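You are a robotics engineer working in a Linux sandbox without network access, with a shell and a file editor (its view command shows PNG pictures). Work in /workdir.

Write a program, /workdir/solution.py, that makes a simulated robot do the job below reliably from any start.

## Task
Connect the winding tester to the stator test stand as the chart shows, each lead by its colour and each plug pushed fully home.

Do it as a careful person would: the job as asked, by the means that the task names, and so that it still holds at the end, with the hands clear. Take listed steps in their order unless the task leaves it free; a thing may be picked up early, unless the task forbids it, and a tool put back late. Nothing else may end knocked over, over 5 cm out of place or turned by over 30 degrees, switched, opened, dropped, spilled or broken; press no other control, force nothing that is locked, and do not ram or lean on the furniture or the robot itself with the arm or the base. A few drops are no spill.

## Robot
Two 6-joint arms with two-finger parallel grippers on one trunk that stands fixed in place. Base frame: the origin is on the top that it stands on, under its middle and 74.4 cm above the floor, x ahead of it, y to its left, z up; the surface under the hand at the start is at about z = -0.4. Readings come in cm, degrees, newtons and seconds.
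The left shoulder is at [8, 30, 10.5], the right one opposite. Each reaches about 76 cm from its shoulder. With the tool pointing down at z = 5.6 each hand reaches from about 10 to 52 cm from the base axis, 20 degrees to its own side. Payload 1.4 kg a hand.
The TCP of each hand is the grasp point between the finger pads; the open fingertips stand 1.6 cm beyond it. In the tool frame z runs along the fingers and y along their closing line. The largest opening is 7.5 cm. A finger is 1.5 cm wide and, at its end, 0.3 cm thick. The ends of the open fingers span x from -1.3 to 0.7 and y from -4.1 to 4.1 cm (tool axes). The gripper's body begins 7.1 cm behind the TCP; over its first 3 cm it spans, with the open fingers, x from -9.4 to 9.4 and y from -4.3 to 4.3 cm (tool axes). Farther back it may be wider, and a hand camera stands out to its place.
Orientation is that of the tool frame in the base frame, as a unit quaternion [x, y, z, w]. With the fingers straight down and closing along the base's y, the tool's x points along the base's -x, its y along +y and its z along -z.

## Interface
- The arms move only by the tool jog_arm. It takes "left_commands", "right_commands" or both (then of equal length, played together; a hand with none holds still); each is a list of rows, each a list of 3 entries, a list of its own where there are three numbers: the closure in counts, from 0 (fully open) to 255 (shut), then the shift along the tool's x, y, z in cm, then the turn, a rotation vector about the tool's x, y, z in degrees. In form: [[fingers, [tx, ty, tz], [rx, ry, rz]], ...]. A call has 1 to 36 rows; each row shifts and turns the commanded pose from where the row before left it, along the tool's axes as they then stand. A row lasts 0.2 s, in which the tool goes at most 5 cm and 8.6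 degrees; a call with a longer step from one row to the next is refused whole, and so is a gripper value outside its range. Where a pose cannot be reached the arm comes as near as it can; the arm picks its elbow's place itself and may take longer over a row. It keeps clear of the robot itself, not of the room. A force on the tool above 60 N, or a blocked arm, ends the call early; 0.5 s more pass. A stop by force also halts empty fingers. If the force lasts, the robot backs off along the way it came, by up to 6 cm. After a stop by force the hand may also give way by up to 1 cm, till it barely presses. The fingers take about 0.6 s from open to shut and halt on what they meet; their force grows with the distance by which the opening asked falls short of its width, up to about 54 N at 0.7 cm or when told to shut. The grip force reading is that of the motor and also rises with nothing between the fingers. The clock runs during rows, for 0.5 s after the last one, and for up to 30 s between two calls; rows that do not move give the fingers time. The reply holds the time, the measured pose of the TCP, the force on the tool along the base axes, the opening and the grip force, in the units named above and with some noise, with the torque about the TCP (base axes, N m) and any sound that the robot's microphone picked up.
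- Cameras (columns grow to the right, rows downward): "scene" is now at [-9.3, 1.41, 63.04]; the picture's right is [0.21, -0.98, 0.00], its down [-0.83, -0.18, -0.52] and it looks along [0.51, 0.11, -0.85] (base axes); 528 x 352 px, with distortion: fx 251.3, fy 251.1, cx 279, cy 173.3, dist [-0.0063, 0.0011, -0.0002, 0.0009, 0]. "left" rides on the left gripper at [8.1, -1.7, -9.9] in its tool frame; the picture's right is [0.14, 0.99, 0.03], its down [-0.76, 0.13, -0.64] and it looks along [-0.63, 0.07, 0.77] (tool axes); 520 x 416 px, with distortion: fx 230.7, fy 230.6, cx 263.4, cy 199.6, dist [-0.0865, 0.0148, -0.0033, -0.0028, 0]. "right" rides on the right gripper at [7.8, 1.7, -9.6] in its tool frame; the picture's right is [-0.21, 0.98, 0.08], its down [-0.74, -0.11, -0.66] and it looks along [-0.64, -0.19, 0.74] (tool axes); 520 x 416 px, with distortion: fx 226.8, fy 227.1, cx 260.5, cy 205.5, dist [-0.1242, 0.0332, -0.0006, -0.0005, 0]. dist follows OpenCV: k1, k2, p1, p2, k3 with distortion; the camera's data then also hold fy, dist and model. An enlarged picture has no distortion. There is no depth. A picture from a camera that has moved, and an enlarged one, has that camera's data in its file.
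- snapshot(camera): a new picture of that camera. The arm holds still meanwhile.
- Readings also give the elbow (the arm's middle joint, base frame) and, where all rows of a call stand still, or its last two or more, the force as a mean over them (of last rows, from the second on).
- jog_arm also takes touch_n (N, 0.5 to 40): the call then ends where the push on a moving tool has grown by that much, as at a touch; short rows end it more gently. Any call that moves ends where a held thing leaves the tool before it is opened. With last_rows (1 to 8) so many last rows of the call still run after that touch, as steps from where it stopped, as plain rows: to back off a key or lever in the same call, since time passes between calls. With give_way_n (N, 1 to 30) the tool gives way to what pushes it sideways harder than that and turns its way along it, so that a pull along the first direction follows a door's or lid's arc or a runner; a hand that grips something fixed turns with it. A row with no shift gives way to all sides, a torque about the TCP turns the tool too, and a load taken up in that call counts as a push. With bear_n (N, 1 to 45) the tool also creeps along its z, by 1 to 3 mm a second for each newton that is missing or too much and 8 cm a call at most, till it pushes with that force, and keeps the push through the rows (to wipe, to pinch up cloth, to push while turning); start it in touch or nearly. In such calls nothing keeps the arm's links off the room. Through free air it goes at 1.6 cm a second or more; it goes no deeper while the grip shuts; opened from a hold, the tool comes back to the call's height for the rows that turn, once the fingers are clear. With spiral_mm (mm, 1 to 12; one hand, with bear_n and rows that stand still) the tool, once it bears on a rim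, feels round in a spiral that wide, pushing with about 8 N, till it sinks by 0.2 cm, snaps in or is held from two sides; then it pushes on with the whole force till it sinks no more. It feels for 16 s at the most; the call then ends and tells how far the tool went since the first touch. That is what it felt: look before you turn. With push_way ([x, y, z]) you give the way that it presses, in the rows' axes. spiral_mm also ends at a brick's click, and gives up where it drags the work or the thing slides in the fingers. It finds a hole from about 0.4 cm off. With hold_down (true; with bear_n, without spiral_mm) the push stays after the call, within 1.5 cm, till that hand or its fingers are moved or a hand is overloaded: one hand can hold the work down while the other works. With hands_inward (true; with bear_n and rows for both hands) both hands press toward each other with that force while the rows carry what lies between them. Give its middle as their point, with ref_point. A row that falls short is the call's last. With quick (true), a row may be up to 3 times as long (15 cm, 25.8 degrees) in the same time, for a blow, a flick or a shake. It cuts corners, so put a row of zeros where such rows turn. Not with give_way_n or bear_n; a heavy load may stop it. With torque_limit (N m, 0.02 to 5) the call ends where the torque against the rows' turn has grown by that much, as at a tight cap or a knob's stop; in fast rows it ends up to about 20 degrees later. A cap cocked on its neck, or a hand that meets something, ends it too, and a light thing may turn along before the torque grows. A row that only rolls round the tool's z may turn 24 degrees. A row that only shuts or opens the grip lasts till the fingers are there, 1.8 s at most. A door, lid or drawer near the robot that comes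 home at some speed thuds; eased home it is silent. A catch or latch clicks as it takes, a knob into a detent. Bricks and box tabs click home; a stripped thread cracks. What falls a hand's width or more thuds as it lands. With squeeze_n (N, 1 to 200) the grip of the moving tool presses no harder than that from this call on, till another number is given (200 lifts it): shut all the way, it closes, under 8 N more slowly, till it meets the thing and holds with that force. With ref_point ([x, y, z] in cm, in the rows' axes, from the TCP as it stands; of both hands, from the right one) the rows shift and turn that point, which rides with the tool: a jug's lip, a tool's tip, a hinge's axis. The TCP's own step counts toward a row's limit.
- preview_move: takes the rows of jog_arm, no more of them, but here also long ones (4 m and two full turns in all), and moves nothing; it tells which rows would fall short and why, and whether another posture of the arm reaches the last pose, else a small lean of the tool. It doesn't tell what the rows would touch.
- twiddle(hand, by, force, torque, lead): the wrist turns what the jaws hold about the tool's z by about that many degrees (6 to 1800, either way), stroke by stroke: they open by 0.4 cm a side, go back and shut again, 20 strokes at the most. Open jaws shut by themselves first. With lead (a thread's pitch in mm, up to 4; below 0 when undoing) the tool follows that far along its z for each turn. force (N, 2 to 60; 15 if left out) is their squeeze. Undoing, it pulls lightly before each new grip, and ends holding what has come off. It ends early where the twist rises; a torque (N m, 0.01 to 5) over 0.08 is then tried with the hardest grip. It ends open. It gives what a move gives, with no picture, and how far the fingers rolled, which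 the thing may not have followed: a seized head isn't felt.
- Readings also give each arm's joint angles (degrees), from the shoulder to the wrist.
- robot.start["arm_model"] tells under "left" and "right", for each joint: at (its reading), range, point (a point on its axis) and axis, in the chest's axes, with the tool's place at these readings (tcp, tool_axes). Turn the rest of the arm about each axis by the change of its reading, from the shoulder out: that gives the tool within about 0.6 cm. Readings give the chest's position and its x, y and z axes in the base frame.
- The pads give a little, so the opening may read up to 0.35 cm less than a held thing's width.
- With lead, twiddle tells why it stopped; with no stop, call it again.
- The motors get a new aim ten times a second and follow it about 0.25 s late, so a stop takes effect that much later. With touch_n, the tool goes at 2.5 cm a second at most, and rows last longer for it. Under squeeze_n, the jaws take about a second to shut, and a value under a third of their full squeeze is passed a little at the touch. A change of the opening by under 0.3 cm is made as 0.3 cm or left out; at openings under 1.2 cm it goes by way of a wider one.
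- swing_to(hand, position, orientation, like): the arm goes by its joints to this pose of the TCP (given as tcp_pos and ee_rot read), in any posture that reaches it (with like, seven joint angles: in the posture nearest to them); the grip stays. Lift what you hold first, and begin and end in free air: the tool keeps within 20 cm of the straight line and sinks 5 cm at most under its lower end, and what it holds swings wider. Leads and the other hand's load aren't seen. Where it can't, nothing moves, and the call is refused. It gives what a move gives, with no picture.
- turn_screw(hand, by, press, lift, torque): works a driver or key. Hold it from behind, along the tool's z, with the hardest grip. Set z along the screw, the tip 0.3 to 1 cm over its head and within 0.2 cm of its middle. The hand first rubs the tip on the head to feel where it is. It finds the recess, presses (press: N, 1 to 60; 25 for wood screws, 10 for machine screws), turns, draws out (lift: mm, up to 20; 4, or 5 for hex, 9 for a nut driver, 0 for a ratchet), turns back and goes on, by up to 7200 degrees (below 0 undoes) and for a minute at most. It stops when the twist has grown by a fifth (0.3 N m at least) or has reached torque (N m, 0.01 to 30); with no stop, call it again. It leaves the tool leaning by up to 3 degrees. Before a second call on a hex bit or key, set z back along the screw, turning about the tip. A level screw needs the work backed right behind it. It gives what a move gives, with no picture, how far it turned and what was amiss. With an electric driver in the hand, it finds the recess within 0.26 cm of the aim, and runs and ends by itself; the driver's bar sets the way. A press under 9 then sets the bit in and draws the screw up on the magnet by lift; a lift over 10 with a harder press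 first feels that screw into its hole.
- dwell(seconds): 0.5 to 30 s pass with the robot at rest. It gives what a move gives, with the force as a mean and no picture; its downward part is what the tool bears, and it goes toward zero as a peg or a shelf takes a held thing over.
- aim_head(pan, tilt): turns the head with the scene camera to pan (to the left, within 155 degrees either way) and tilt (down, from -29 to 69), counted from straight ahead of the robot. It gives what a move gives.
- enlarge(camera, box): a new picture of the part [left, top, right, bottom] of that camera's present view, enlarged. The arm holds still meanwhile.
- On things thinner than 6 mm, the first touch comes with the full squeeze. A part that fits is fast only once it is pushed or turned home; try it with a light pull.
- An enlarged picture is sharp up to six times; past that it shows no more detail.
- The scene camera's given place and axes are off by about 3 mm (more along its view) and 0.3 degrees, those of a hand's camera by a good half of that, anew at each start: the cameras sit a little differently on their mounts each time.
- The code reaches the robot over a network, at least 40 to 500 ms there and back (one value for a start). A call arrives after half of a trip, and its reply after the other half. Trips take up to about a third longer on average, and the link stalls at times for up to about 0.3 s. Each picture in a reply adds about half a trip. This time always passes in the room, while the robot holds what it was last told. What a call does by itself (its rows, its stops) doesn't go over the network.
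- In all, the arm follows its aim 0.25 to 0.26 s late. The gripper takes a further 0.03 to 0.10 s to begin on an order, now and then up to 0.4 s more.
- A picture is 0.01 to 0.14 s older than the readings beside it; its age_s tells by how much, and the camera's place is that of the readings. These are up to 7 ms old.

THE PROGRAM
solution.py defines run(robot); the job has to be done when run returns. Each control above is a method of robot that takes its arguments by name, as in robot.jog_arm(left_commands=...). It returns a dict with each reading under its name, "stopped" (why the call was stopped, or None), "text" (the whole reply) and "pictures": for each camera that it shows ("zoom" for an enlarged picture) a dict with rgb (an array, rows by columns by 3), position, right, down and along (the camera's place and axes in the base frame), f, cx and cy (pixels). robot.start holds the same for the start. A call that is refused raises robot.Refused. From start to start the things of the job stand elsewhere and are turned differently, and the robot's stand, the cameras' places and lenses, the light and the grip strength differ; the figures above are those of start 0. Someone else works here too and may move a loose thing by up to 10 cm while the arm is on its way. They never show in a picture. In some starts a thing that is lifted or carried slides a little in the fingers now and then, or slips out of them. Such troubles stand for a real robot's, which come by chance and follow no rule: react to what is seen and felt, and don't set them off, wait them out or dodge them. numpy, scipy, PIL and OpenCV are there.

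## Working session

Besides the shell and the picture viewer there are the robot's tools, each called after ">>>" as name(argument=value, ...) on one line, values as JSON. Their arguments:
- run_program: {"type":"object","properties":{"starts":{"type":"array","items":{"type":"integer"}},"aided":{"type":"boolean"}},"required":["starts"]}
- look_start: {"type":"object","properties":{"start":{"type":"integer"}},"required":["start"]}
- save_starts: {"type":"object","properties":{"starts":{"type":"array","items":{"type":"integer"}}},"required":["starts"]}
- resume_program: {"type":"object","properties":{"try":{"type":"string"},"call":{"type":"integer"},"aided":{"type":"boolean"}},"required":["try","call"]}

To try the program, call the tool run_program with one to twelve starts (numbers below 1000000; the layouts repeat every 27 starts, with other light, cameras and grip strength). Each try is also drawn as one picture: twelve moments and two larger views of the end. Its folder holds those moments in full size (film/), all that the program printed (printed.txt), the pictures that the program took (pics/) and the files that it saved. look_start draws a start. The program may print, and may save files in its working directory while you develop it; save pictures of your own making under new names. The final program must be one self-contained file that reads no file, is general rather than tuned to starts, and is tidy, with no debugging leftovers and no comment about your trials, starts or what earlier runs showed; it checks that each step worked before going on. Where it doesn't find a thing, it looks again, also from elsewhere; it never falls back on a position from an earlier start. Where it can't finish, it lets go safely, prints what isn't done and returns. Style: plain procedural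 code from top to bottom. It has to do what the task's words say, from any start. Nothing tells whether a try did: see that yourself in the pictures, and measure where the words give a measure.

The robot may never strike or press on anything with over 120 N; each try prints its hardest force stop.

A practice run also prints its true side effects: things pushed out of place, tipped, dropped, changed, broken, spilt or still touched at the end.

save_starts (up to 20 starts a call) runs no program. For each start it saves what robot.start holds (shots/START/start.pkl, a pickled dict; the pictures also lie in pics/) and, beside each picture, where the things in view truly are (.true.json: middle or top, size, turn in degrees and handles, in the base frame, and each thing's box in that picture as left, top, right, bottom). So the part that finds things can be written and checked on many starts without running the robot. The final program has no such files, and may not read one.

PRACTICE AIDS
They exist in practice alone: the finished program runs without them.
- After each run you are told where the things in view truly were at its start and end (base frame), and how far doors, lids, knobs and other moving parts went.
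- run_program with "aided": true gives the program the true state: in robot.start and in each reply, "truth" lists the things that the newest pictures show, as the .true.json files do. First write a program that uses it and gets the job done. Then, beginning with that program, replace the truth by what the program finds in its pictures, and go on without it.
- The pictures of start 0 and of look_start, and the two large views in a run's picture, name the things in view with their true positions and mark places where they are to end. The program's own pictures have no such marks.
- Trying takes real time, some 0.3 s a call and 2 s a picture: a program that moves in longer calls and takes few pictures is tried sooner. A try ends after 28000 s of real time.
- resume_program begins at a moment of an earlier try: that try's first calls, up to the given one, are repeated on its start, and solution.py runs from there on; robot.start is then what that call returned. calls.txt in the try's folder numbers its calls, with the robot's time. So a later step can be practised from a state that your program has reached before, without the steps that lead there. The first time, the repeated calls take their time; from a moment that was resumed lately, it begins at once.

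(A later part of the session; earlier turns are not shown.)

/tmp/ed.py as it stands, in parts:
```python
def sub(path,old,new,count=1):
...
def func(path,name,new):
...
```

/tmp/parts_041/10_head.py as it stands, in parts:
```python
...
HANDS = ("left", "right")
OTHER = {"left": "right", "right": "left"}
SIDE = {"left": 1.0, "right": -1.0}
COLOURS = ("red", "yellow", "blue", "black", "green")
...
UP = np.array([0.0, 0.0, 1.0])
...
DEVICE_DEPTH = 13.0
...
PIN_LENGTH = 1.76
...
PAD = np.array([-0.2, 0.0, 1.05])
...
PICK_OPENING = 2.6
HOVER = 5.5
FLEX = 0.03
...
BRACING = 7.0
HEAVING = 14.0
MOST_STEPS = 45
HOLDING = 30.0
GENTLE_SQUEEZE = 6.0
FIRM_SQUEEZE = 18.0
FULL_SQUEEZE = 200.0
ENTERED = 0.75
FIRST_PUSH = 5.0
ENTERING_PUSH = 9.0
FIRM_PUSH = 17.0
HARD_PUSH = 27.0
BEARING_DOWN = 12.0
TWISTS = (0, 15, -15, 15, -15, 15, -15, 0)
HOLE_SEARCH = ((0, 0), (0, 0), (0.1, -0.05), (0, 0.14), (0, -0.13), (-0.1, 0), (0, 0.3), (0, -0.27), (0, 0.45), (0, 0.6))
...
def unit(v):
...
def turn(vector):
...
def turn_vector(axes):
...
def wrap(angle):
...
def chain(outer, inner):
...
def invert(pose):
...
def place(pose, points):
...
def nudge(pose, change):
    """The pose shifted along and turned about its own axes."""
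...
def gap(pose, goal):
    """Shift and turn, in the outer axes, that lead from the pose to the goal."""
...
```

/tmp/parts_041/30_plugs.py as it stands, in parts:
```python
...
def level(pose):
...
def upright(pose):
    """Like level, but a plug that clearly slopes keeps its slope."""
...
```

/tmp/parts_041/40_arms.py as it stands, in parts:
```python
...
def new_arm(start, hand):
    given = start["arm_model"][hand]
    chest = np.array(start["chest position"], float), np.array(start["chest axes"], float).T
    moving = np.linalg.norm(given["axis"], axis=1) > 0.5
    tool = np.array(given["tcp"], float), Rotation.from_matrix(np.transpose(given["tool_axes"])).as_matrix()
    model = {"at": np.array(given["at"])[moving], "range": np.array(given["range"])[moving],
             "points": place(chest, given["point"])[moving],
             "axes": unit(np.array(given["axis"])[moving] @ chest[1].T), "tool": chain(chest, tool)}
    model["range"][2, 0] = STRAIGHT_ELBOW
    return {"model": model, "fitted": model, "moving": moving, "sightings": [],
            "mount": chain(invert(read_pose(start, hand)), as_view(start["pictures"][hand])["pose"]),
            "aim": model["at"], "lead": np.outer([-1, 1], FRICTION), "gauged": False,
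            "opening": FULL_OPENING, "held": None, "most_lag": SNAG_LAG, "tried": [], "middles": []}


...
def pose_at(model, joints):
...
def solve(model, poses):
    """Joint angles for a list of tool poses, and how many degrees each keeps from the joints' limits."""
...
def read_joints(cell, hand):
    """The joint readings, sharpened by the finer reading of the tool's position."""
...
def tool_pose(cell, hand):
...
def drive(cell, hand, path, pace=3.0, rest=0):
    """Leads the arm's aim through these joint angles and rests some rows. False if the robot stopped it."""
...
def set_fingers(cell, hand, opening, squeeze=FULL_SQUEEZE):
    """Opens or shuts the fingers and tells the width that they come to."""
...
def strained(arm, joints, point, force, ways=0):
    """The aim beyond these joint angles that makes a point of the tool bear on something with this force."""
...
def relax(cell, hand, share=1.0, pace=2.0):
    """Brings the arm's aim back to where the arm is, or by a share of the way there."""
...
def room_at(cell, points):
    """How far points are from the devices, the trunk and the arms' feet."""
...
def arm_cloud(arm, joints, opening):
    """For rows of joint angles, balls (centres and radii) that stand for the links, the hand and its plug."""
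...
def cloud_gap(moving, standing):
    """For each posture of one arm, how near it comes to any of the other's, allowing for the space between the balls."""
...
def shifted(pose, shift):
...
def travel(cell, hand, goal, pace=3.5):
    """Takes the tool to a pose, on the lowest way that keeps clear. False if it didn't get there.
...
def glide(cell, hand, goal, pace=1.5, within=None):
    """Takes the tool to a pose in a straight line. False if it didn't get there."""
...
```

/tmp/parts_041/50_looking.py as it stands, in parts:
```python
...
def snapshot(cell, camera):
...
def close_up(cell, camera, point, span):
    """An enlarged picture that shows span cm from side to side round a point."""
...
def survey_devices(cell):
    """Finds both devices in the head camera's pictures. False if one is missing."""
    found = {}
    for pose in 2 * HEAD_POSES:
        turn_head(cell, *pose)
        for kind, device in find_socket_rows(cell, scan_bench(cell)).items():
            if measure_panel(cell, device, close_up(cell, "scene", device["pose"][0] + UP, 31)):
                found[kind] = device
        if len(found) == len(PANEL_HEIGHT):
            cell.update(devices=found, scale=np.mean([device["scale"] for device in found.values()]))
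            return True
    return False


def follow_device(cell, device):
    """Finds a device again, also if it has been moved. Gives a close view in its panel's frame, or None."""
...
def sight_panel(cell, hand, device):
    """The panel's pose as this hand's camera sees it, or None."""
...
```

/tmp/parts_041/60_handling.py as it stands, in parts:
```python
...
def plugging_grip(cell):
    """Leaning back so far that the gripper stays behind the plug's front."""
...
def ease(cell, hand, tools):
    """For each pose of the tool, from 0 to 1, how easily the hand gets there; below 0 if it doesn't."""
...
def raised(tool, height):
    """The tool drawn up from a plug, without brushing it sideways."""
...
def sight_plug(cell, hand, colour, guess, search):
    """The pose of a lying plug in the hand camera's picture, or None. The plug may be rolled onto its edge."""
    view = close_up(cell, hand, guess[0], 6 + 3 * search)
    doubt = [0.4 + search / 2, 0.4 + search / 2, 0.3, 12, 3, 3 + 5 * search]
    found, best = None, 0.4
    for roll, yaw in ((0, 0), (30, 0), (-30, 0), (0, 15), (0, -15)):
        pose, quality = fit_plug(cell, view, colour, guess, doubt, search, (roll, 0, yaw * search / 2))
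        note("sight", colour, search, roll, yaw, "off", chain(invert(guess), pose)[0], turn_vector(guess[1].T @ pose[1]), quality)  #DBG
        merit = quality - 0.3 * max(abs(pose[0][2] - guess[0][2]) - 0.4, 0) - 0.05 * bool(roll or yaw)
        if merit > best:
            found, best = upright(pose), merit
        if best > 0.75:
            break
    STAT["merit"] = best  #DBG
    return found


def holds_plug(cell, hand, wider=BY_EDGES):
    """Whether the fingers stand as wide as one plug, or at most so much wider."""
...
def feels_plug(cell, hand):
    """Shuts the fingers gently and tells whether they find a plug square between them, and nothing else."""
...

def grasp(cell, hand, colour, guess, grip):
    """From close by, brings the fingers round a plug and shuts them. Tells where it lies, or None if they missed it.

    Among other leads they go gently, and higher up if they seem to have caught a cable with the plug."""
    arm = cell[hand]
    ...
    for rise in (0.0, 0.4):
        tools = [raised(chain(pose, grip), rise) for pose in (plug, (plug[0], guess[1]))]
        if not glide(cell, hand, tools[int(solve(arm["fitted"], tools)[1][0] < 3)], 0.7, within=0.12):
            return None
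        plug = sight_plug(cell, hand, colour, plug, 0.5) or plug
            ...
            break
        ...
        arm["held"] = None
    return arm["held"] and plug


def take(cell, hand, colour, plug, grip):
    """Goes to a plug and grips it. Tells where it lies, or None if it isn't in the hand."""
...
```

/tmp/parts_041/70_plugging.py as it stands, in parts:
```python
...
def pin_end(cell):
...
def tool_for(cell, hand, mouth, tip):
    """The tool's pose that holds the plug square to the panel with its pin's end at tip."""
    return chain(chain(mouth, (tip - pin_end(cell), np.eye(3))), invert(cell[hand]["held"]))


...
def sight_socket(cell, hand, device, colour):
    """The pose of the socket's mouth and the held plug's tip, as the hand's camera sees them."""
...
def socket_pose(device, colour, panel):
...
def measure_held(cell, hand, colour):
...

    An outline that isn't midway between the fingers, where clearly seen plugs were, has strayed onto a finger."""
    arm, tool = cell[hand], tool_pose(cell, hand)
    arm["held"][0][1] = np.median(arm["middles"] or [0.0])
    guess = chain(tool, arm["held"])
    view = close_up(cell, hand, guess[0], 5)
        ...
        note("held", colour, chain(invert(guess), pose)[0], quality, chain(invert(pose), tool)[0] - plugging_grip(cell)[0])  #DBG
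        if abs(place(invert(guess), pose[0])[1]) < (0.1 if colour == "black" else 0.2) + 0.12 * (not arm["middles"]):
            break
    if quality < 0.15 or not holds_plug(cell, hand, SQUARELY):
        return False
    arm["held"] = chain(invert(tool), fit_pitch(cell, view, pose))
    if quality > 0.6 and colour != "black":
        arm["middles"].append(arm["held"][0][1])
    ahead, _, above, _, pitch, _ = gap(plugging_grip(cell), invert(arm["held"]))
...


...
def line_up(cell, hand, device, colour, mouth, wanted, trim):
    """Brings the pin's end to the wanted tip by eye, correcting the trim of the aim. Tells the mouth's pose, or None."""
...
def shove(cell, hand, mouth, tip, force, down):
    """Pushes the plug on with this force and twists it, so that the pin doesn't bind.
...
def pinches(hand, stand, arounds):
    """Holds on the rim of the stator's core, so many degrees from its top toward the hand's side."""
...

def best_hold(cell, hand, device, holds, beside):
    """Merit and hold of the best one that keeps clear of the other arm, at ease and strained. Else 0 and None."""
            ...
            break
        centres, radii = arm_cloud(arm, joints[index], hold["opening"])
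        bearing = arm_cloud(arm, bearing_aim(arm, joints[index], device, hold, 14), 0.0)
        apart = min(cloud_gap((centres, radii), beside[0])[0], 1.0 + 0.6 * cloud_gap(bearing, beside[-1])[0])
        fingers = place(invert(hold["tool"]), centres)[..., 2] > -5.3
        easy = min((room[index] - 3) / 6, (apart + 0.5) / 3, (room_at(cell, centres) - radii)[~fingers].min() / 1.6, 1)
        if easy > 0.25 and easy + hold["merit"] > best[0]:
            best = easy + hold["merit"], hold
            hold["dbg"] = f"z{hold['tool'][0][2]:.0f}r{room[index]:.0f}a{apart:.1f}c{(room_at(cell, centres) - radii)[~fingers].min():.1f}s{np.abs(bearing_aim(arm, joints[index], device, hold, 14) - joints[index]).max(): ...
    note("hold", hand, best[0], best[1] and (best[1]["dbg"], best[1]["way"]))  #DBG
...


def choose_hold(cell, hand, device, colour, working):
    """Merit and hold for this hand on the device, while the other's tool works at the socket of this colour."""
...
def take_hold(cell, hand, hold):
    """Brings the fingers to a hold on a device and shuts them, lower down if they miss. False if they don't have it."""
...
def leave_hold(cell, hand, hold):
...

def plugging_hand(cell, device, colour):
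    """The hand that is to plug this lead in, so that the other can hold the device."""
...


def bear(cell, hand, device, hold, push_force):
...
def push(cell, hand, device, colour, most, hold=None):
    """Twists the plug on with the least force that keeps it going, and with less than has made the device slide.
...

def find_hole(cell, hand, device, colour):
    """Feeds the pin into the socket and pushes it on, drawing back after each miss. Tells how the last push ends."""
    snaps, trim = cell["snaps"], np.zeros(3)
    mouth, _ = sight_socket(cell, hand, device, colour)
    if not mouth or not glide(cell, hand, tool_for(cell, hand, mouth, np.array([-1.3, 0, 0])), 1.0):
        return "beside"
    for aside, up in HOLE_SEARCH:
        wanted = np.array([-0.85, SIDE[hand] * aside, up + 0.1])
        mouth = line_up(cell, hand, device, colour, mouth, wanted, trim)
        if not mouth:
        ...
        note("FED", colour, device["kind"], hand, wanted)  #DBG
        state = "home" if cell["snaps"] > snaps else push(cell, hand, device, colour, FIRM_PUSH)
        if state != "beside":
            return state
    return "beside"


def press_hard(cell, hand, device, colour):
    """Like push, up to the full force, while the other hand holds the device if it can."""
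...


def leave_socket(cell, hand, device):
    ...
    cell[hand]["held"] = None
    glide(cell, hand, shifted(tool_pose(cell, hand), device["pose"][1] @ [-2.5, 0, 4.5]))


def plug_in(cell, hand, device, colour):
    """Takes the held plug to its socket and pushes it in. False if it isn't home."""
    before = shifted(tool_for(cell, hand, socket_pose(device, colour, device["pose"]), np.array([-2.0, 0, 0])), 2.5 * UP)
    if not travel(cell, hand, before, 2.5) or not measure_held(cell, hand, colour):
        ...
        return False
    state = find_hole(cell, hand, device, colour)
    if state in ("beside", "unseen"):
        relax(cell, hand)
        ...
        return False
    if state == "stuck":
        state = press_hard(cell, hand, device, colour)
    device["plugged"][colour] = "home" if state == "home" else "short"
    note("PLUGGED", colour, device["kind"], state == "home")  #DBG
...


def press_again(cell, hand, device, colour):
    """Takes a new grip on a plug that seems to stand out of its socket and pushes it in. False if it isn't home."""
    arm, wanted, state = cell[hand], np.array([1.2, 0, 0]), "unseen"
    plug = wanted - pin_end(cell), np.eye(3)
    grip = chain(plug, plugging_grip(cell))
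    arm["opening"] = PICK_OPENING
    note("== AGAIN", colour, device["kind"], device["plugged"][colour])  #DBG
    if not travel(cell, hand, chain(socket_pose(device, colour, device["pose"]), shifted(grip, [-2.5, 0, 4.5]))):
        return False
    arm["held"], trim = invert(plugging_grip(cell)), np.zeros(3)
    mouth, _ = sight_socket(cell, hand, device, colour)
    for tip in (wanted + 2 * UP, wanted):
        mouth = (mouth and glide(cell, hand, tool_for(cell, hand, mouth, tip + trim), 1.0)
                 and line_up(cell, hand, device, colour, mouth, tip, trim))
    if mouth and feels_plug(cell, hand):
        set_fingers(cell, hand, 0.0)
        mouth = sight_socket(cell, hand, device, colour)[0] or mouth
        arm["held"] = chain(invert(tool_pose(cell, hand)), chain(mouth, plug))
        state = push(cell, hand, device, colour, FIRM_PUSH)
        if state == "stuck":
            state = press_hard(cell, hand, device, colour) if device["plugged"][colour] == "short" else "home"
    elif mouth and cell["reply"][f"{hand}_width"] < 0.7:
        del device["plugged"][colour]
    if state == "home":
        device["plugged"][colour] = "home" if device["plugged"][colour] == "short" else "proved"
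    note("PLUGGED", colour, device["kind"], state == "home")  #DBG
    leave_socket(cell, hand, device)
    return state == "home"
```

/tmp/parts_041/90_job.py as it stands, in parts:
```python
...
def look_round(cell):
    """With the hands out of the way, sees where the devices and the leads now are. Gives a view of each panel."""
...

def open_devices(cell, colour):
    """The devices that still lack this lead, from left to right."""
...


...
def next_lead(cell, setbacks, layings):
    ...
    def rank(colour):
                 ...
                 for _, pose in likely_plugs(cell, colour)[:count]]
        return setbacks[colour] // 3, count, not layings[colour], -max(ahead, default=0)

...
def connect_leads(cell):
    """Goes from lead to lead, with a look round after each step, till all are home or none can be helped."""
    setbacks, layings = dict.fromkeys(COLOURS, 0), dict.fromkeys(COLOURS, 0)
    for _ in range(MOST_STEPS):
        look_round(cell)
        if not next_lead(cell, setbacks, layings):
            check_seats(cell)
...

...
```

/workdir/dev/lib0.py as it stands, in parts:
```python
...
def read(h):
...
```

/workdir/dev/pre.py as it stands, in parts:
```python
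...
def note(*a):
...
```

```bash
cd /workdir && grep -n "bears" parts/*.py | cut -c1-200 && cat > /tmp/e42.py <<'EOF'
exec(open('/workdir/dev/ed.py').read())
# A: sideways gate
sub('70_plugging.py','''    An outline that isn't midway between the fingers, where clearly seen plugs were, has strayed onto a finger."""''',
 '''    A faint outline that isn't midway between the fingers, where clear ones were, has strayed onto a finger."""''')
sub('70_plugging.py','''    arm["held"][0][1] = np.median(arm["middles"] or [0.0])
''','''    arm["held"][0][1] = midway(arm)
''')
sub('70_plugging.py','''        if abs(place(invert(guess), pose[0])[1]) < (0.1 if colour == "black" else 0.2) + 0.12 * (not arm["middles"]):
            break
''','''        clear, aside = quality > 0.62 and colour != "black", abs(place(invert(guess), pose[0])[1])
        if clear or aside < (0.1 if colour == "black" else 0.2) + 0.22 * (not arm["middles"]):
            break
''')
sub('70_plugging.py','''    if quality > 0.6 and colour != "black":
''','''    if clear:
''')
# B: follow the roll of a lying plug
sub('60_handling.py','''            found, best = upright(pose), merit
''','''            found, best = pose, merit
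''')
sub('60_handling.py','''    view = close_up(cell, hand, guess[0], 6 + 3 * search)
    doubt =''','''    view, guess = close_up(cell, hand, guess[0], 6 + 3 * search), upright(guess)
    doubt =''')
sub('60_handling.py','''def grasp(cell, hand, colour, guess, grip):''','''def midway(arm):
    """How far along the tool's y the hand's camera sees the middle between the fingers."""
    return np.median(arm["middles"] or [0.0])


def tool_on(cell, hand, plug, planned, grip):
    """The tool's pose for a grip. As far as the arm can, it follows the plug's slope and most of its roll."""
    rolled = turn_vector(upright(plug)[1].T @ plug[1])[0]
    lean = np.degrees(np.arctan(grip[1][2, 1] / grip[1][1, 1]))
    askew = wrap(4 * (rolled - lean)) / 4 * (abs(rolled) > 12)
    roll = np.sign(askew) * np.clip(abs(askew) - 8, 0, 24)
    poses = [shifted(nudge(upright(plug), [0, 0, 0, each, 0, 0]), 0.012 * abs(each) * UP) for each in (roll, roll / 2, 0)]
    tools = [nudge(chain(pose, grip), [0, -midway(cell[hand]), 0, 0, 0, 0]) for pose in poses + [(plug[0], planned[1])]]
    if roll: note("!! rolled", round(rolled), round(roll), np.r_[ease(cell, hand, tools[:3]) > 0, True].argmax())  #DBG
    return tools[np.r_[ease(cell, hand, tools[:3]) > 0, True].argmax()]


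def grasp(cell, hand, colour, guess, planned, grip):''')
sub('60_handling.py','''        tools = [raised(chain(pose, grip), rise) for pose in (plug, (plug[0], guess[1]))]
        if not glide(cell, hand, tools[int(solve(arm["fitted"], tools)[1][0] < 3)], 0.7, within=0.12):
''','''        if not glide(cell, hand, raised(tool_on(cell, hand, plug, planned, grip), rise), 0.7, within=0.12):
''')
func('60_handling.py','take','''def take(cell, hand, colour, planned, grip):
    """Goes to a plug and grips it. Tells where it lies, or None if it isn't in the hand."""
    arm = cell[hand]
    arm["tried"].append(chain(planned, grip))
    arm["opening"] = PICK_OPENING + 1.0
    if not travel(cell, hand, raised(chain(planned, grip), HOVER)):
        return None
    plug = sight_plug(cell, hand, colour, planned, 2.0)
    if not plug or not glide(cell, hand, raised(tool_on(cell, hand, plug, planned, grip), 2.4), within=0.15):
        note("TAKE FAILED", "unseen")  #DBG
        return None
    arm["opening"] = PICK_OPENING
    return grasp(cell, hand, colour, plug, planned, grip)
''')
sub('60_handling.py','''    return arm["held"] and plug
''','''    return arm["held"] and upright(plug)
''')
# C: roll at the socket, hold from the start
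sub('40_arms.py','''"held": None, "most_lag"''','''"held": None, "roll": 0.0, "most_lag"''')
sub('70_plugging.py','''    return chain(chain(mouth, (tip - pin_end(cell), np.eye(3))), invert(cell[hand]["held"]))''',
'''    return chain(nudge(mouth, [*(tip - pin_end(cell)), cell[hand]["roll"], 0, 0]), invert(cell[hand]["held"]))''')
sub('70_plugging.py','''def best_hold(cell, hand, device, holds, beside):''','''def body_room(cell, arm, joints):
    """How near the arm comes to anything that stands on the bench, leaving out its fingers."""
    centres, radii = arm_cloud(arm, joints, 0.0)
    behind_fingers = place(invert(pose_at(arm["fitted"], joints)), centres)[..., 2] < -5.3
    return (room_at(cell, centres) - radii)[behind_fingers].min()


def best_hold(cell, hand, device, holds, beside):''')
sub('70_plugging.py','''        centres, radii = arm_cloud(arm, joints[index], hold["opening"])
''','''        resting = arm_cloud(arm, joints[index], hold["opening"])
''')
sub('70_plugging.py','''cloud_gap((centres, radii), beside[0])[0]''','''cloud_gap(resting, beside[0])[0]''')
sub('70_plugging.py','''        fingers = place(invert(hold["tool"]), centres)[..., 2] > -5.3
        easy = min((room[index] - 3) / 6, (apart + 0.5) / 3, (room_at(cell, centres) - radii)[~fingers].min() / 1.6, 1)
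''','''        easy = min((room[index] - 3) / 6, (apart + 0.5) / 3, body_room(cell, arm, joints[index]) / 1.6, 1)
''')
sub('70_plugging.py','''c{(room_at(cell, centres) - radii)[~fingers].min():.1f}''','''c{body_room(cell, arm, joints[index]):.1f}''')
func('70_plugging.py','plugging_hand','''def plugging_roll(cell, hand, device, colour):
    """Merit and roll about the pin for this hand at a socket. It rolls away if the other has to hold the device."""
    arm, mouth = cell[hand], socket_pose(device, colour, device["pose"])
    options = []
    for roll in -SIDE[hand] * np.array(ROLLS if device["slides"] else [0]):
        tools = [chain(nudge(mouth, [-back, 0, 0, roll, 0, 0]), plugging_grip(cell)) for back in (5.5, 2, -1)]
        joints, room = solve(arm["fitted"], tools)
        merit = min(room.min() / 12, 1) - (np.linalg.norm(mouth[0] - arm["model"]["points"][0]) + abs(roll)) / 100
        if room.min() > 0 and (not roll or body_room(cell, arm, joints[1]) > 1.0):
            holding = choose_hold(cell, OTHER[hand], device, colour, tools[1])[0]
            merit += holding / 5 + device["slides"] * min(holding, 1.3)
        options.append((merit, roll))
    note("hands", colour, device["kind"], hand, np.array(options).ravel())  #DBG
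    return max(options)


def plugging_hand(cell, device, colour):
    return max(HANDS, key=lambda hand: plugging_roll(cell, hand, device, colour))


def steady(cell, hand, device, colour):
    """Brings this hand to hold the device while the other plugs a lead in. Tells its hold, or None."""
    device["pose"] = level(sight_panel(cell, OTHER[hand], device) or device["pose"])
    working = tool_for(cell, OTHER[hand], socket_pose(device, colour, device["pose"]), np.array([1.4, 0, 0]))
    _, hold = choose_hold(cell, hand, device, colour, working)
    if hold and not take_hold(cell, hand, hold):
        leave_hold(cell, hand, hold)
        note("!! hold missed")  #DBG
        return None
    note("!! " + (("P" if hold["opening"] else "p") + f"{cell[OTHER[hand]]['roll']:.0f}" if hold else "no hold")); snapshot(cell, "scene")  #DBG
    return hold
''')
func('70_plugging.py','push','''def push(cell, hand, device, colour, most, hold):
    """Twists the plug on with the least force that keeps it going. Stops if the device slides instead.

    Tells whether it snaps "home", is "stuck", has "slipped" in the fingers, is "beside" the hole or is "unseen"."""
    snaps, force, stalls, state = cell["snaps"], FIRST_PUSH, 0, "stuck"
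    mouth, tip = sight_socket(cell, hand, device, colour)
    if not mouth:
        return "unseen"
    first, deepest, entered, resting = tip, tip[0], tip[0] > ENTERED, mouth
    for _ in range(40):
        limit = most if entered else ENTERING_PUSH
        force = min(force, limit)
        down = entered * min(force, BEARING_DOWN) / (2 if hold else 1)
        if (stalls > 2 * entered or hold and not bear(cell, OTHER[hand], device, hold, force)
                or not shove(cell, hand, mouth, tip, force, down)):
            break
        was = mouth  #DBG
        mouth, tip = sight_socket(cell, hand, device, colour)
        if mouth: note("PUSH", colour, device["kind"], round(force), tip, gap(was, mouth)[[0, 1, 5]], turn_vector(mouth[1].T @ chain(tool_pose(cell, hand), cell[hand]["held"])[1]).round(1), "first", first)  #DBG
        if cell["snaps"] > snaps: note("SNAP", colour, device["kind"], f"{force:.0f}x{_ + 1}")  #DBG
        if not mouth:
            break
        entered |= tip[0] > ENTERED
        if place(invert(resting), mouth[0])[0] - FLEX * force > (1.5 if hold else 0.25):
            note("!! slid", round(force), round(place(invert(resting), mouth[0])[0] - FLEX * force, 1))  #DBG
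            device.update(slides=True, pose=level(chain(mouth, chain(invert(resting), device["pose"]))))
            break
        if cell["snaps"] > snaps or tip[0] > PIN_LENGTH + 0.8 or np.linalg.norm((tip - first)[1:]) > 0.35 + 0.55 * entered:
            state = "slipped"
            break
        if tip[0] > deepest + 0.07:
            deepest, stalls = tip[0], 0
        else:
            stalls, force = stalls + (force >= limit), force + 2
    for share, each in itertools.product((0.2, 0.25, 0.33, 0.5, 1) if hold else (), HANDS):
        relax(cell, each, share)
    relax(cell, hand)
    if cell["snaps"] == snaps: note("!!" if entered else "miss", state, round(force))  #DBG
    return "home" if cell["snaps"] > snaps else state if entered else "beside"
''')
sub('70_plugging.py','def find_hole(cell, hand, device, colour):','def find_hole(cell, hand, device, colour, most, hold):')
sub('70_plugging.py','''else push(cell, hand, device, colour, FIRM_PUSH)
        if state != "beside":
''','''else push(cell, hand, device, colour, most, hold)
        if state != "beside" or device["slides"] and not hold:
''')
func('70_plugging.py','press_hard','''def work_in(cell, hand, device, colour, state, most):
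    """Brings a plug home that is "beside" its socket or "stuck" in it, and tells how that ends, like push.

    If the device slides or the plug is tight, the other hand holds the device."""
    steps = {"beside": find_hole, "stuck": push}
    if not device["slides"]:
        state = steps[state](cell, hand, device, colour, FIRM_PUSH, None)
    if state == "stuck" or state == "beside" and device["slides"]:
        hold = steady(cell, OTHER[hand], device, colour)
        state = steps[state](cell, hand, device, colour, most, hold)
        if hold:
            leave_hold(cell, OTHER[hand], hold)
    return state
''')
sub('70_plugging.py','''    mouth, _ = sight_socket(cell, hand, device, colour)
    if not mouth or not glide(cell, hand, tool_for(cell, hand, mouth, np.array([-1.3, 0, 0])), 1.0):
        return "beside"
    for aside, up in HOLE_SEARCH:
        wanted = np.array([-0.85, SIDE[hand] * aside, up + 0.1])
        mouth = line_up(''','''    mouth, _ = sight_socket(cell, hand, device, colour)
    for aside, up in HOLE_SEARCH:
        wanted = np.array([-0.85, SIDE[hand] * aside, up + 0.1])
        mouth = mouth and line_up(''')
sub('70_plugging.py','''    before = shifted(tool_for(''','''    cell[hand]["roll"] = plugging_roll(cell, hand, device, colour)[1]
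    before = shifted(tool_for(''')
sub('70_plugging.py','''    state = find_hole(cell, hand, device, colour)
''','''    mouth, _ = sight_socket(cell, hand, device, colour)
    near = mouth and glide(cell, hand, tool_for(cell, hand, mouth, np.array([-1.3, 0, 0])), 1.0)
    state = work_in(cell, hand, device, colour, "beside", HARD_PUSH) if near else "beside"
''')
sub('70_plugging.py','''    if state == "stuck":
        state = press_hard(cell, hand, device, colour)
    device["plugged"]''','''    device["plugged"]''')
func('70_plugging.py','press_again','''def press_again(cell, hand, device, colour):
    """Takes a new grip on a plug that seems to stand out of its socket and pushes it in. False if it isn't home."""
    arm, wanted, short = cell[hand], np.array([1.2, 0, 0]), device["plugged"][colour] == "short"
    arm.update(opening=PICK_OPENING, roll=plugging_roll(cell, hand, device, colour)[1])
    plug = wanted - pin_end(cell), turn([arm["roll"], 0, 0])
    grip = nudge(plugging_grip(cell), [0, -midway(arm), 0, 0, 0, 0])
    above = chain(socket_pose(device, colour, device["pose"]), shifted(chain(plug, grip), [-2.5, 0, 4.5]))
    note("== AGAIN", colour, device["kind"], device["plugged"][colour], hand)  #DBG
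    if not travel(cell, hand, above):
        return False
    arm["held"], trim, home = invert(grip), np.zeros(3), False
    mouth, _ = sight_socket(cell, hand, device, colour)
    for tip in (wanted + 2 * plug[1][:, 2], wanted):
        mouth = (mouth and glide(cell, hand, tool_for(cell, hand, mouth, tip + trim), 1.0)
                 and line_up(cell, hand, device, colour, mouth, tip, trim))
    square = mouth and feels_plug(cell, hand)
    if mouth and holds_plug(cell, hand):
        set_fingers(cell, hand, 0.0, FULL_SQUEEZE if square else FIRM_SQUEEZE)
        mouth = sight_socket(cell, hand, device, colour)[0] or mouth
        arm["held"] = chain(invert(tool_pose(cell, hand)), chain(mouth, plug))
        state = work_in(cell, hand, device, colour, "stuck", HARD_PUSH if short else FIRM_PUSH)
        home = state == "home" or state == "stuck" and not short
    elif mouth and cell["reply"][f"{hand}_width"] < 0.7:
        del device["plugged"][colour]
    if home:
        device["plugged"][colour] = "home" if short else "proved"
    note("PLUGGED", colour, device["kind"], home)  #DBG
    leave_socket(cell, hand, device)
    return home
''')
sub('70_plugging.py','''device["pose"][1] @ [-2.5, 0, 4.5]))
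''','''device["pose"][1] @ turn([cell[hand]["roll"], 0, 0]) @ [-2.5, 0, 4.5]))
''')
sub('10_head.py','TWISTS = (','ROLLS = (0, 15, 30)\nTWISTS = (')
# D: put the stand back
sub('50_looking.py','''            return True
    return False


def follow_device''','''            cell.setdefault("stand_place", found["stand"]["pose"])
            return True
    return False


def follow_device''')
sub('90_job.py','''def open_devices(cell, colour):''','''def stand_astray(cell):
    """Whether the stand has slid or turned a good part of what is allowed."""
    stand = cell["devices"]["stand"]
    change = gap(*(nudge(pose, [DEVICE_DEPTH / 2, 0, 0, 0, 0, 0]) for pose in (stand["pose"], cell["stand_place"])))
    return np.linalg.norm(change[:2]) > ASTRAY or abs(change[5]) > 6 * ASTRAY


def put_back(cell):
    """Takes the stand by its stator and draws it back to where it stood."""
    stand = cell["devices"]["stand"]
    holds = {hand: best_hold(cell, hand, stand, list(pinches(hand, stand, (-10, 0, 10, 20))),
                             [arm_cloud(cell[OTHER[hand]], read_joints(cell, OTHER[hand]), PICK_OPENING)]) for hand in HANDS}
    hand = max(HANDS, key=lambda each: holds[each][0])
    arm, hold = cell[hand], holds[hand][1]
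    note("== BACK", hand, bool(hold), gap(stand["pose"], cell["stand_place"])[[0, 1, 5]].round(1))  #DBG
    if not hold:
        return
    if take_hold(cell, hand, hold):
        tool = tool_pose(cell, hand)
        change = gap(tool, chain(cell["stand_place"], chain(invert(stand["pose"]), tool))) * [1, 1, 0, 0, 0, 1]
        path, room = solve(arm["fitted"], [(tool[0] + share * change[:3], turn(share * change[3:]) @ tool[1])
                                           for share in np.linspace(0, 1, 5)])
        drive(cell, hand, [strained(arm, joints, PAD, DRAGGING * unit(change[:3])) for joints in path[room > 0]], 0.3, rest=3)
        relax(cell, hand, pace=0.4)
    leave_hold(cell, hand, hold)
    look_round(cell)
    note("!! back", gap(stand["pose"], cell["stand_place"])[[0, 1, 5]].round(1))  #DBG


def open_devices(cell, colour):''')
sub('10_head.py','HEAVING = 14.0\n','HEAVING = 14.0\nDRAGGING = 4.0\nASTRAY = 3.2\n')
sub('90_job.py','''    setbacks, layings = dict.fromkeys(COLOURS, 0), dict.fromkeys(COLOURS, 0)
    for _ in range(MOST_STEPS):
        look_round(cell)
''','''    setbacks, layings, returns = dict.fromkeys(COLOURS, 0), dict.fromkeys(COLOURS, 0), 0
    for _ in range(MOST_STEPS):
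        look_round(cell)
        if stand_astray(cell) and returns < 4:
            put_back(cell)
            returns += 1
''')
# E
sub('90_job.py','return setbacks[colour] // 3, count,','return setbacks[colour] // (6 if count == 1 else 3), count,')
EOF
python3 /tmp/e42.py; grep -n "bears" parts/*.py | cut -c1-220; cat dev/sum.py
```

```text
parts/20_panels.py:37:            found[kind] = {"kind": kind, "score": scores.mean(), "scale": scale, "plugged": {}, "bears": [np.inf, np.inf],
parts/70_plugging.py:133:    """The aim that bears on the device as hard as the hold allows without outdoing a push on the panel."""
parts/70_plugging.py:217:        bears = device["bears"][bool(hold)]
parts/70_plugging.py:218:        limit = min(most, bears) if entered else np.clip(bears, FIRST_PUSH, ENTERING_PUSH)
parts/70_plugging.py:220:        down = entered * min(force + 5 * (bears < FIRM_PUSH), BEARING_DOWN)
parts/70_plugging.py:234:            device["bears"][bool(hold)] = max(0.75 * force, 2.0)
parts/20_panels.py:37:            found[kind] = {"kind": kind, "score": scores.mean(), "scale": scale, "plugged": {}, "bears": [np.inf, np.inf],
parts/70_plugging.py:134:    """The aim that bears on the device as hard as the hold allows without outdoing a push on the panel."""
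import sys,glob,re
for d in sorted(glob.glob(f'/workdir/runs/{sys.argv[1]}_start*'),key=lambda d:int(d.split('start')[1])):
    if sys.argv[2:] and d.split('start')[1] not in sys.argv[2:]: continue
    o=[]; nl=nf=0; last=None; dev={}; n=0
    for l in open(d+'/log.txt'):
        m=re.match(r'\[(\d+) (\d+)s\] (.*)',l)
        if not m:
            if 'Error' in l or 'Refused' in l: o.append(l.strip()[:120])
            continue
        c,t,x=m.groups(); w=re.sub(r'[][(),]|array',' ',x).split()
        if not w: continue
        if w[0]=='==': o.append(f"| {c} "+(f"{w[2][:3]}>{w[3][0]} {w[4][0]}{w[5][0]}{w[6][:2]}" if w[1]=='PLUG' else ' '.join(w[1:]))); nl=nf=0; last=None
        elif w[0]=='line': nl+=1
        elif w[0]=='FED': nf+=1
        elif w[0]=='PUSH': last=w
        elif w[0]=='touch': o.append(f"hold@{last[3]}" if last else 'hold')
        elif w[0]=='SNAP': o.append(f"s{w[3]}")
        elif w[0]=='PLUGGED': n+=w[3]=='True'; o.append((f"f{nf}" if nf>1 else '')+(f" FALSE last@{last and last[3]}({last and last[4]})" if w[3]=='False' else ''))
        elif w[0]=='SETBACK': o.append(f'SETB'+(f'(l{nl}f{nf})' if nl else ''))
        elif w[0]=='TAKE': o.append(f'TF{w[2]}@{c}')
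        elif w[0]=='follow' and w[1]!='FAILED': dev.setdefault(w[1][0],[]).append([float(v) for v in w[4:7]])
        elif w[0]=='SAYS' and 'snap' not in x and 'so far' not in x: o.append(f"<{c}:"+(re.sub(r'SAYS |.*\(row \d+: (the arm would )?|stopped in row \d+ \(\w+ hand\):|the force on the tool passed its','',x)[:36])+'>')
        elif w[0] in('NO','!!') or 'FAILED' in x: o.append(f'<{c}:'+re.sub(r'\.? +',' ',x[3:])[:40]+'>' if w[0]=='!!' else f'<{c}:{x[:14]}>')
        elif w[0]=='END': o.append(f'END {c} {t}s')
    mv=' '.join(f"{k}:{v[-1][0]-v[0][0]:.1f},{v[-1][1]-v[0][1]:.1f},{v[-1][2]-v[0][2]:.0f}" for k,v in dev.items())
    print('##',d.split('start')[1],f'[{n}/10 {mv}]',' '.join(filter(None,o)))
```

```bash
cd /workdir && sed -i 's/"bears": \[np.inf, np.inf\]/"slides": False/' parts/20_panels.py && grep -n "press_hard\|def grasp\|grasp(" parts/*.py; python3 dev/build.py 'ASTRAY=1.2' && python3 -m pyflakes solution.py 2>/dev/null | head; cat > /tmp/t23.py <<'EOF'
exec(open('/workdir/dev/pre.py').read())
VERB[0]=False
L=pickle.load(open('/tmp/layouts.pkl','rb'))
for k in map(int,sys.argv[1:]):
    cell=pickle.load(open(L[k],'rb')); o=[]; t=time.time()
    for dev in (cell['devices']['stand'],cell['devices']['tester']):
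      dev['slides']=True
      for colour in sorted(COLOURS,key=dev['sockets'].get):
        (m,roll),hand=max((plugging_roll(cell,h,dev,colour),h) for h in HANDS); mouth=socket_pose(dev,colour,dev['pose'])
        j=chain(nudge(mouth,[-2,0,0,roll,0,0]),plugging_grip(cell)); q,room=solve(cell[hand]['fitted'],[j])
        e,h=choose_hold(cell,OTHER[hand],dev,colour,j)
        o.append(f"{dev['kind'][0]}{dev['sockets'][colour]}{hand[0]}{abs(roll):.0f}{('P' if h['opening'] else 'p') if h else '-'}{room[0]:.0f}")
    print(k,' '.join(o),f'{time.time()-t:.0f}s',flush=True)
EOF
python3 /tmp/t23.py 1 3 4 6 9 12 > /tmp/a.txt & python3 /tmp/t23.py 14 18 22 24 25 8 > /tmp/b.txt; wait; cat /tmp/a.txt /tmp/b.txt
```

```text
parts/60_handling.py:179:def grasp(cell, hand, colour, guess, planned, grip):
parts/60_handling.py:215:    return grasp(cell, hand, colour, plug, planned, grip)
['ASTRAY=1.2'] 2232 lines
1 s0l0p36 s1l30p54 s2r30P50 s3r15P53 s4r0P54 t0l0p41 t1r0p28 t2l0p52 t3l15p49 t4r15p66 83s
3 s0l0P41 s1l15P46 s2r30P24 s3r15P28 s4r0P30 t0l0p55 t1l15p52 t2l15p59 t3r15p63 t4r15p56 78s
4 s0l15p51 s1l15p32 s2r15P43 s3r0P44 s4r0P45 t0l0p47 t1r0p56 t2r0p62 t3r0p64 t4r0p66 81s
6 s0l15p47 s1l15p24 s2r15P34 s3r0P35 s4r0P36 t0l0p53 t1l15p51 t2l15p57 t3r15p63 t4r15p55 80s
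9 s0l0p27 s1l15p37 s2r30P54 s3r0P56 s4r0P57 t0r15p44 t1r15p57 t2r0p52 t3r0p60 t4r0p65 88s
12 s0l15P44 s1r30P30 s2r15P34 s3r0P36 s4r0P35 t0l0p52 t1l0p56 t2l0p61 t3l0p68 t4l15p65 82s
14 s0l15P48 s1l15P27 s2r30P28 s3r0P31 s4r0P32 t0l0p60 t1l0p65 t2l0p70 t3l0p66 t4r30p45 73s
18 s0l15P47 s1l15P28 s2r15P37 s3r0P39 s4r0P38 t0l0p54 t1l15p52 t2l0p65 t3l0p66 t4l15p69 70s
22 s0l0P42 s1l15P47 s2r15P33 s3r0P36 s4r0P31 t0l0p60 t1l0p64 t2l0p69 t3l15p67 t4l15p73 72s
24 s0l0P23 s1r30P26 s2r15P30 s3r0P31 s4r0P31 t0l0p52 t1l0p56 t2l0p61 t3l0p68 t4l15p65 78s
25 s0l15p41 s1r30P26 s2r15P30 s3r0P31 s4r0P33 t0l0p52 t1l0p56 t2l0p61 t3l0p65 t4l15p64 79s
8 s0l0P61 s1l0P49 s2l0P34 s3r0P37 s4r0P31 t0l0p46 t1l0p50 t2l0p55 t3l0p62 t4l15p59 83s
```

>>> run_program(starts=[49,51,57,41])

```text
start 49: the program ran to its end; ended at 2046 s after 1239 calls; force stops 0; side effects: none; picture: runs/042_start49/film.png
truly, at the start (base frame, cm): red test lead middle [39.5, 1.3, -0.3]; red plug middle [49.0, 25.6, -0.1], turned 155.0 degrees; red plug middle [32.9, -23.5, -0.1], turned -94.0 degrees; yellow test lead middle [21.3, 6.6, -0.5]; yellow plug middle [25.3, 29.8, -0.1], turned -52.0 degrees; yellow plug middle [14.9, -16.0, -0.1], turned -91.0 degrees; blue test lead middle [36.7, -14.8, -0.5]; blue plug middle [44.5, 9.6, -0.1], turned -120.0 degrees; blue plug middle [30.7, -40.2, -0.1], turned -16.0 degrees; black test lead middle [31.1, -5.0, -0.5]; black plug middle [31.0, 19.8, -0.1], turned -124.0 degrees; black plug middle [20.7, -27.0, -0.1], turned -114.0 degrees; green test lead middle [32.3, -10.4, -0.3]; green plug middle [36.3, 13.7, -0.1], turned -96.0 degrees; green plug middle [23.0, -31.8, -0.1], turned -147.0 degrees; stator test stand middle [45.6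, -25.8, 6.1], turned -113.0 degrees
truly, at the end (base frame, cm): red test lead middle [31.6, -2.7, 1.2]; red plug middle [42.7, 10.6, 3.0], turned 82.0 degrees; red plug middle [40.9, -19.1, 3.0], turned 67.0 degrees; yellow test lead middle [29.0, -6.6, 1.0]; yellow plug middle [43.1, 6.5, 3.0], turned 94.0 degrees; yellow plug middle [39.2, -22.9, 3.0], turned 67.0 degrees; blue test lead middle [28.7, -11.7, 0.9]; blue plug middle [43.5, 2.4, 3.0], turned -71.0 degrees; blue plug middle [37.6, -26.7, 3.0], turned 76.0 degrees; black test lead middle [30.3, -11.5, 0.9]; black plug middle [44.0, -1.7, 3.0], turned -84.0 degrees; black plug middle [35.9, -30.5, 3.0], turned -113.0 degrees; green test lead middle [32.3, -8.8, 1.6]; green plug middle [44.4, -5.8, 3.0], turned 55.0 degrees; green plug middle [42.5, -15.3, 3.0], turned -113.0 degrees; phase separator middle [29.7, 50.9, 3.9], turned -105.0 degrees

start 51: the program ran to its end; ended at 3030 s after 1984 calls; force stops 1, the hardest at 60 N; side effects: none; picture: runs/042_start51/film.png
truly, at the start (base frame, cm): red test lead middle [23.4, 7.9, -0.3]; red plug middle [29.6, 31.3, 0.0], turned 38.0 degrees; red plug middle [13.5, -12.1, 0.0], turned -153.0 degrees; yellow test lead middle [20.1, -0.8, -0.3]; yellow plug middle [21.8, 24.6, 0.0], turned -84.0 degrees; yellow plug middle [18.9, -26.3, 0.0], turned -54.0 degrees; blue test lead middle [34.9, -4.6, -0.3]; blue plug middle [37.8, 19.4, 0.0], turned -147.0 degrees; blue plug middle [31.3, -28.5, 0.0], turned 164.0 degrees; black test lead middle [28.3, -6.2, -0.4]; black plug middle [31.6, 19.4, 0.0], turned -59.0 degrees; black plug middle [28.1, -31.8, 0.0], turned -31.0 degrees; green test lead middle [36.0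, -14.8, -0.4]; green plug middle [35.4, 11.2, 0.0], turned 141.0 degrees; green plug middle [36.9, -40.7, 0.0], turned -3.0 degrees; stator test stand middle [44.6, -24.0, 6.1], turned -88.0 degrees
truly, at the end (base frame, cm): red test lead middle [31.3, 3.1, 0.8]; red plug middle [44.7, 15.2, 3.0], turned -93.0 degrees; red plug middle [40.4, -15.3, 3.0], turned -118.0 degrees; yellow test lead middle [30.3, 0.0, 1.0]; yellow plug middle [44.3, 11.1, 3.0], turned -88.0 degrees; yellow plug middle [38.6, -18.9, 3.0], turned -118.0 degrees; blue test lead middle [29.0, -6.4, 0.6]; blue plug middle [43.9, 7.1, 3.0], turned 82.0 degrees; blue plug middle [36.8, -22.6, 3.0], turned 66.0 degrees; black test lead middle [27.7, -8.7, 0.8]; black plug middle [43.4, 3.0, 3.0], turned 72.0 degrees; black plug middle [35.0, -26.2, 3.0], turned 108.0 degrees; green test lead middle [24.7, -4.5, 0.7]; green plug middle [43.0, -1.0, 3.0], turned 82.0 degrees; green plug middle [21.2, -15.4, 0.1], turned -147.0 degrees; phase separator middle [26.2, 51.9, 4.0], turned -96.0 degrees
Not done: the green lead is not home in the stand.

start 57: the program ran to its end; ended at 2577 s after 1358 calls; force stops 0; side effects: none; picture: runs/042_start57/film.png
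truly, at the start (base frame, cm): red test lead middle [22.0, -11.6, 0.2]; red plug middle [30.0, 12.3, 0.6], turned 172.0 degrees; red plug middle [27.6, -33.5, 0.6], turned -170.0 degrees; yellow test lead middle [16.5, -14.6, 0.4]; yellow plug middle [11.5, 10.0, 0.6], turned -13.0 degrees; blue test lead middle [43.9, -17.8, 0.2]; blue plug middle [40.7, 8.2, 0.6], turned 136.0 degrees; blue plug middle [47.2, -43.8, 0.6], turned 90.0 degrees; black test lead middle [19.0, -3.1, 0.2]; black plug middle [20.1, 22.7, 0.6], turned 163.0 degrees; black plug middle [18.3, -28.3, 0.6], turned -142.0 degrees; green test lead middle [35.4, -5.0, 0.2]; green plug middle [39.3, 19.4, 0.6], turned 68.0 degrees; green plug middle [32.6, -30.0, 0.6], turned -43.0 degrees; stator test stand middle [47.9, -24.3, 7.3], turned -89.0 degrees; phase separator middle [27.6, 44.3, 4.5], turned -91.0 degrees
truly, at the end (base frame, cm): red test lead middle [30.8, -2.5, 1.8]; red plug middle [42.3, 12.5, 3.8], turned -82.0 degrees; red plug middle [42.3, -19.0, 3.8], turned 85.0 degrees; yellow test lead middle [30.4, -6.8, 1.9]; yellow plug middle [42.3, 8.2, 3.8], turned -85.0 degrees; yellow plug middle [42.0, -23.3, 3.8], turned -96.0 degrees; blue test lead middle [30.4, -10.9, 1.5]; blue plug middle [42.3, 3.9, 3.8], turned 83.0 degrees; blue plug middle [41.5, -27.6, 3.8], turned 86.0 degrees; black test lead middle [30.1, -15.4, 1.9]; black plug middle [42.2, -0.4, 3.8], turned -84.0 degrees; black plug middle [41.1, -31.9, 3.9], turned 45.0 degrees; green test lead middle [32.9, -7.3, 1.6]; green plug middle [42.2, -4.7, 3.8], turned -87.0 degrees; green plug middle [42.8, -14.8, 3.8], turned -95.0 degrees; phase separator middle [27.6, 44.3, 4.5], turned -91.0 degrees

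start 41: the program ran to its end; ended at 2307 s after 1475 calls; force stops 0; side effects: none; picture: runs/042_start41/film.png
truly, at the start (base frame, cm): red test lead middle [34.1, -1.4, 0.3]; red plug middle [44.6, 22.5, 0.6], turned -76.0 degrees; red plug middle [25.4, -26.0, 0.6], turned 95.0 degrees; yellow test lead middle [20.9, 3.1, 0.5]; yellow plug middle [28.4, 22.9, 0.8], turned -35.0 degrees; yellow plug middle [14.9, -21.2, 0.6], turned -76.0 degrees; blue test lead middle [37.7, -4.8, 0.3]; blue plug middle [49.8, 18.0, 0.6], turned 44.0 degrees; blue plug middle [28.0, -28.9, 0.6], turned 120.0 degrees; black test lead middle [27.0, -7.8, 0.2]; black plug middle [22.6, 16.2, 0.6], turned -57.0 degrees; black plug middle [20.8, -32.3, 0.6], turned 144.0 degrees; green test lead middle [33.0, -16.7, 0.2]; green plug middle [36.0, 9.0, 0.6], turned 89.0 degrees; green plug middle [35.8, -41.0, 0.6], turned 137.0 degrees; stator test stand middle [44.9, -26.4, 7.0], turned -92.0 degrees
truly, at the end (base frame, cm): red test lead middle [34.1, 0.6, 2.7]; red plug middle [46.2, 9.9, 3.8], turned -100.0 degrees; red plug middle [40.5, -19.5, 3.8], turned 71.0 degrees; yellow test lead middle [32.2, -6.2, 1.9]; yellow plug middle [45.2, 5.8, 3.8], turned -102.0 degrees; yellow plug middle [39.1, -23.6, 3.8], turned -109.0 degrees; blue test lead middle [30.5, -13.4, 1.4]; blue plug middle [44.4, 1.5, 3.8], turned 64.0 degrees; blue plug middle [37.8, -27.7, 3.8], turned 75.0 degrees; black test lead middle [32.0, -18.0, 2.8]; black plug middle [43.5, -2.7, 3.8], turned -65.0 degrees; black plug middle [36.3, -31.6, 3.8], turned -110.0 degrees; green test lead middle [30.4, -6.3, 1.7]; green plug middle [42.6, -6.8, 3.8], turned -94.0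 degrees; green plug middle [42.1, -15.5, 3.8], turned 67.0 degrees; phase separator middle [28.1, 49.2, 4.7], turned -104.0 degrees
```

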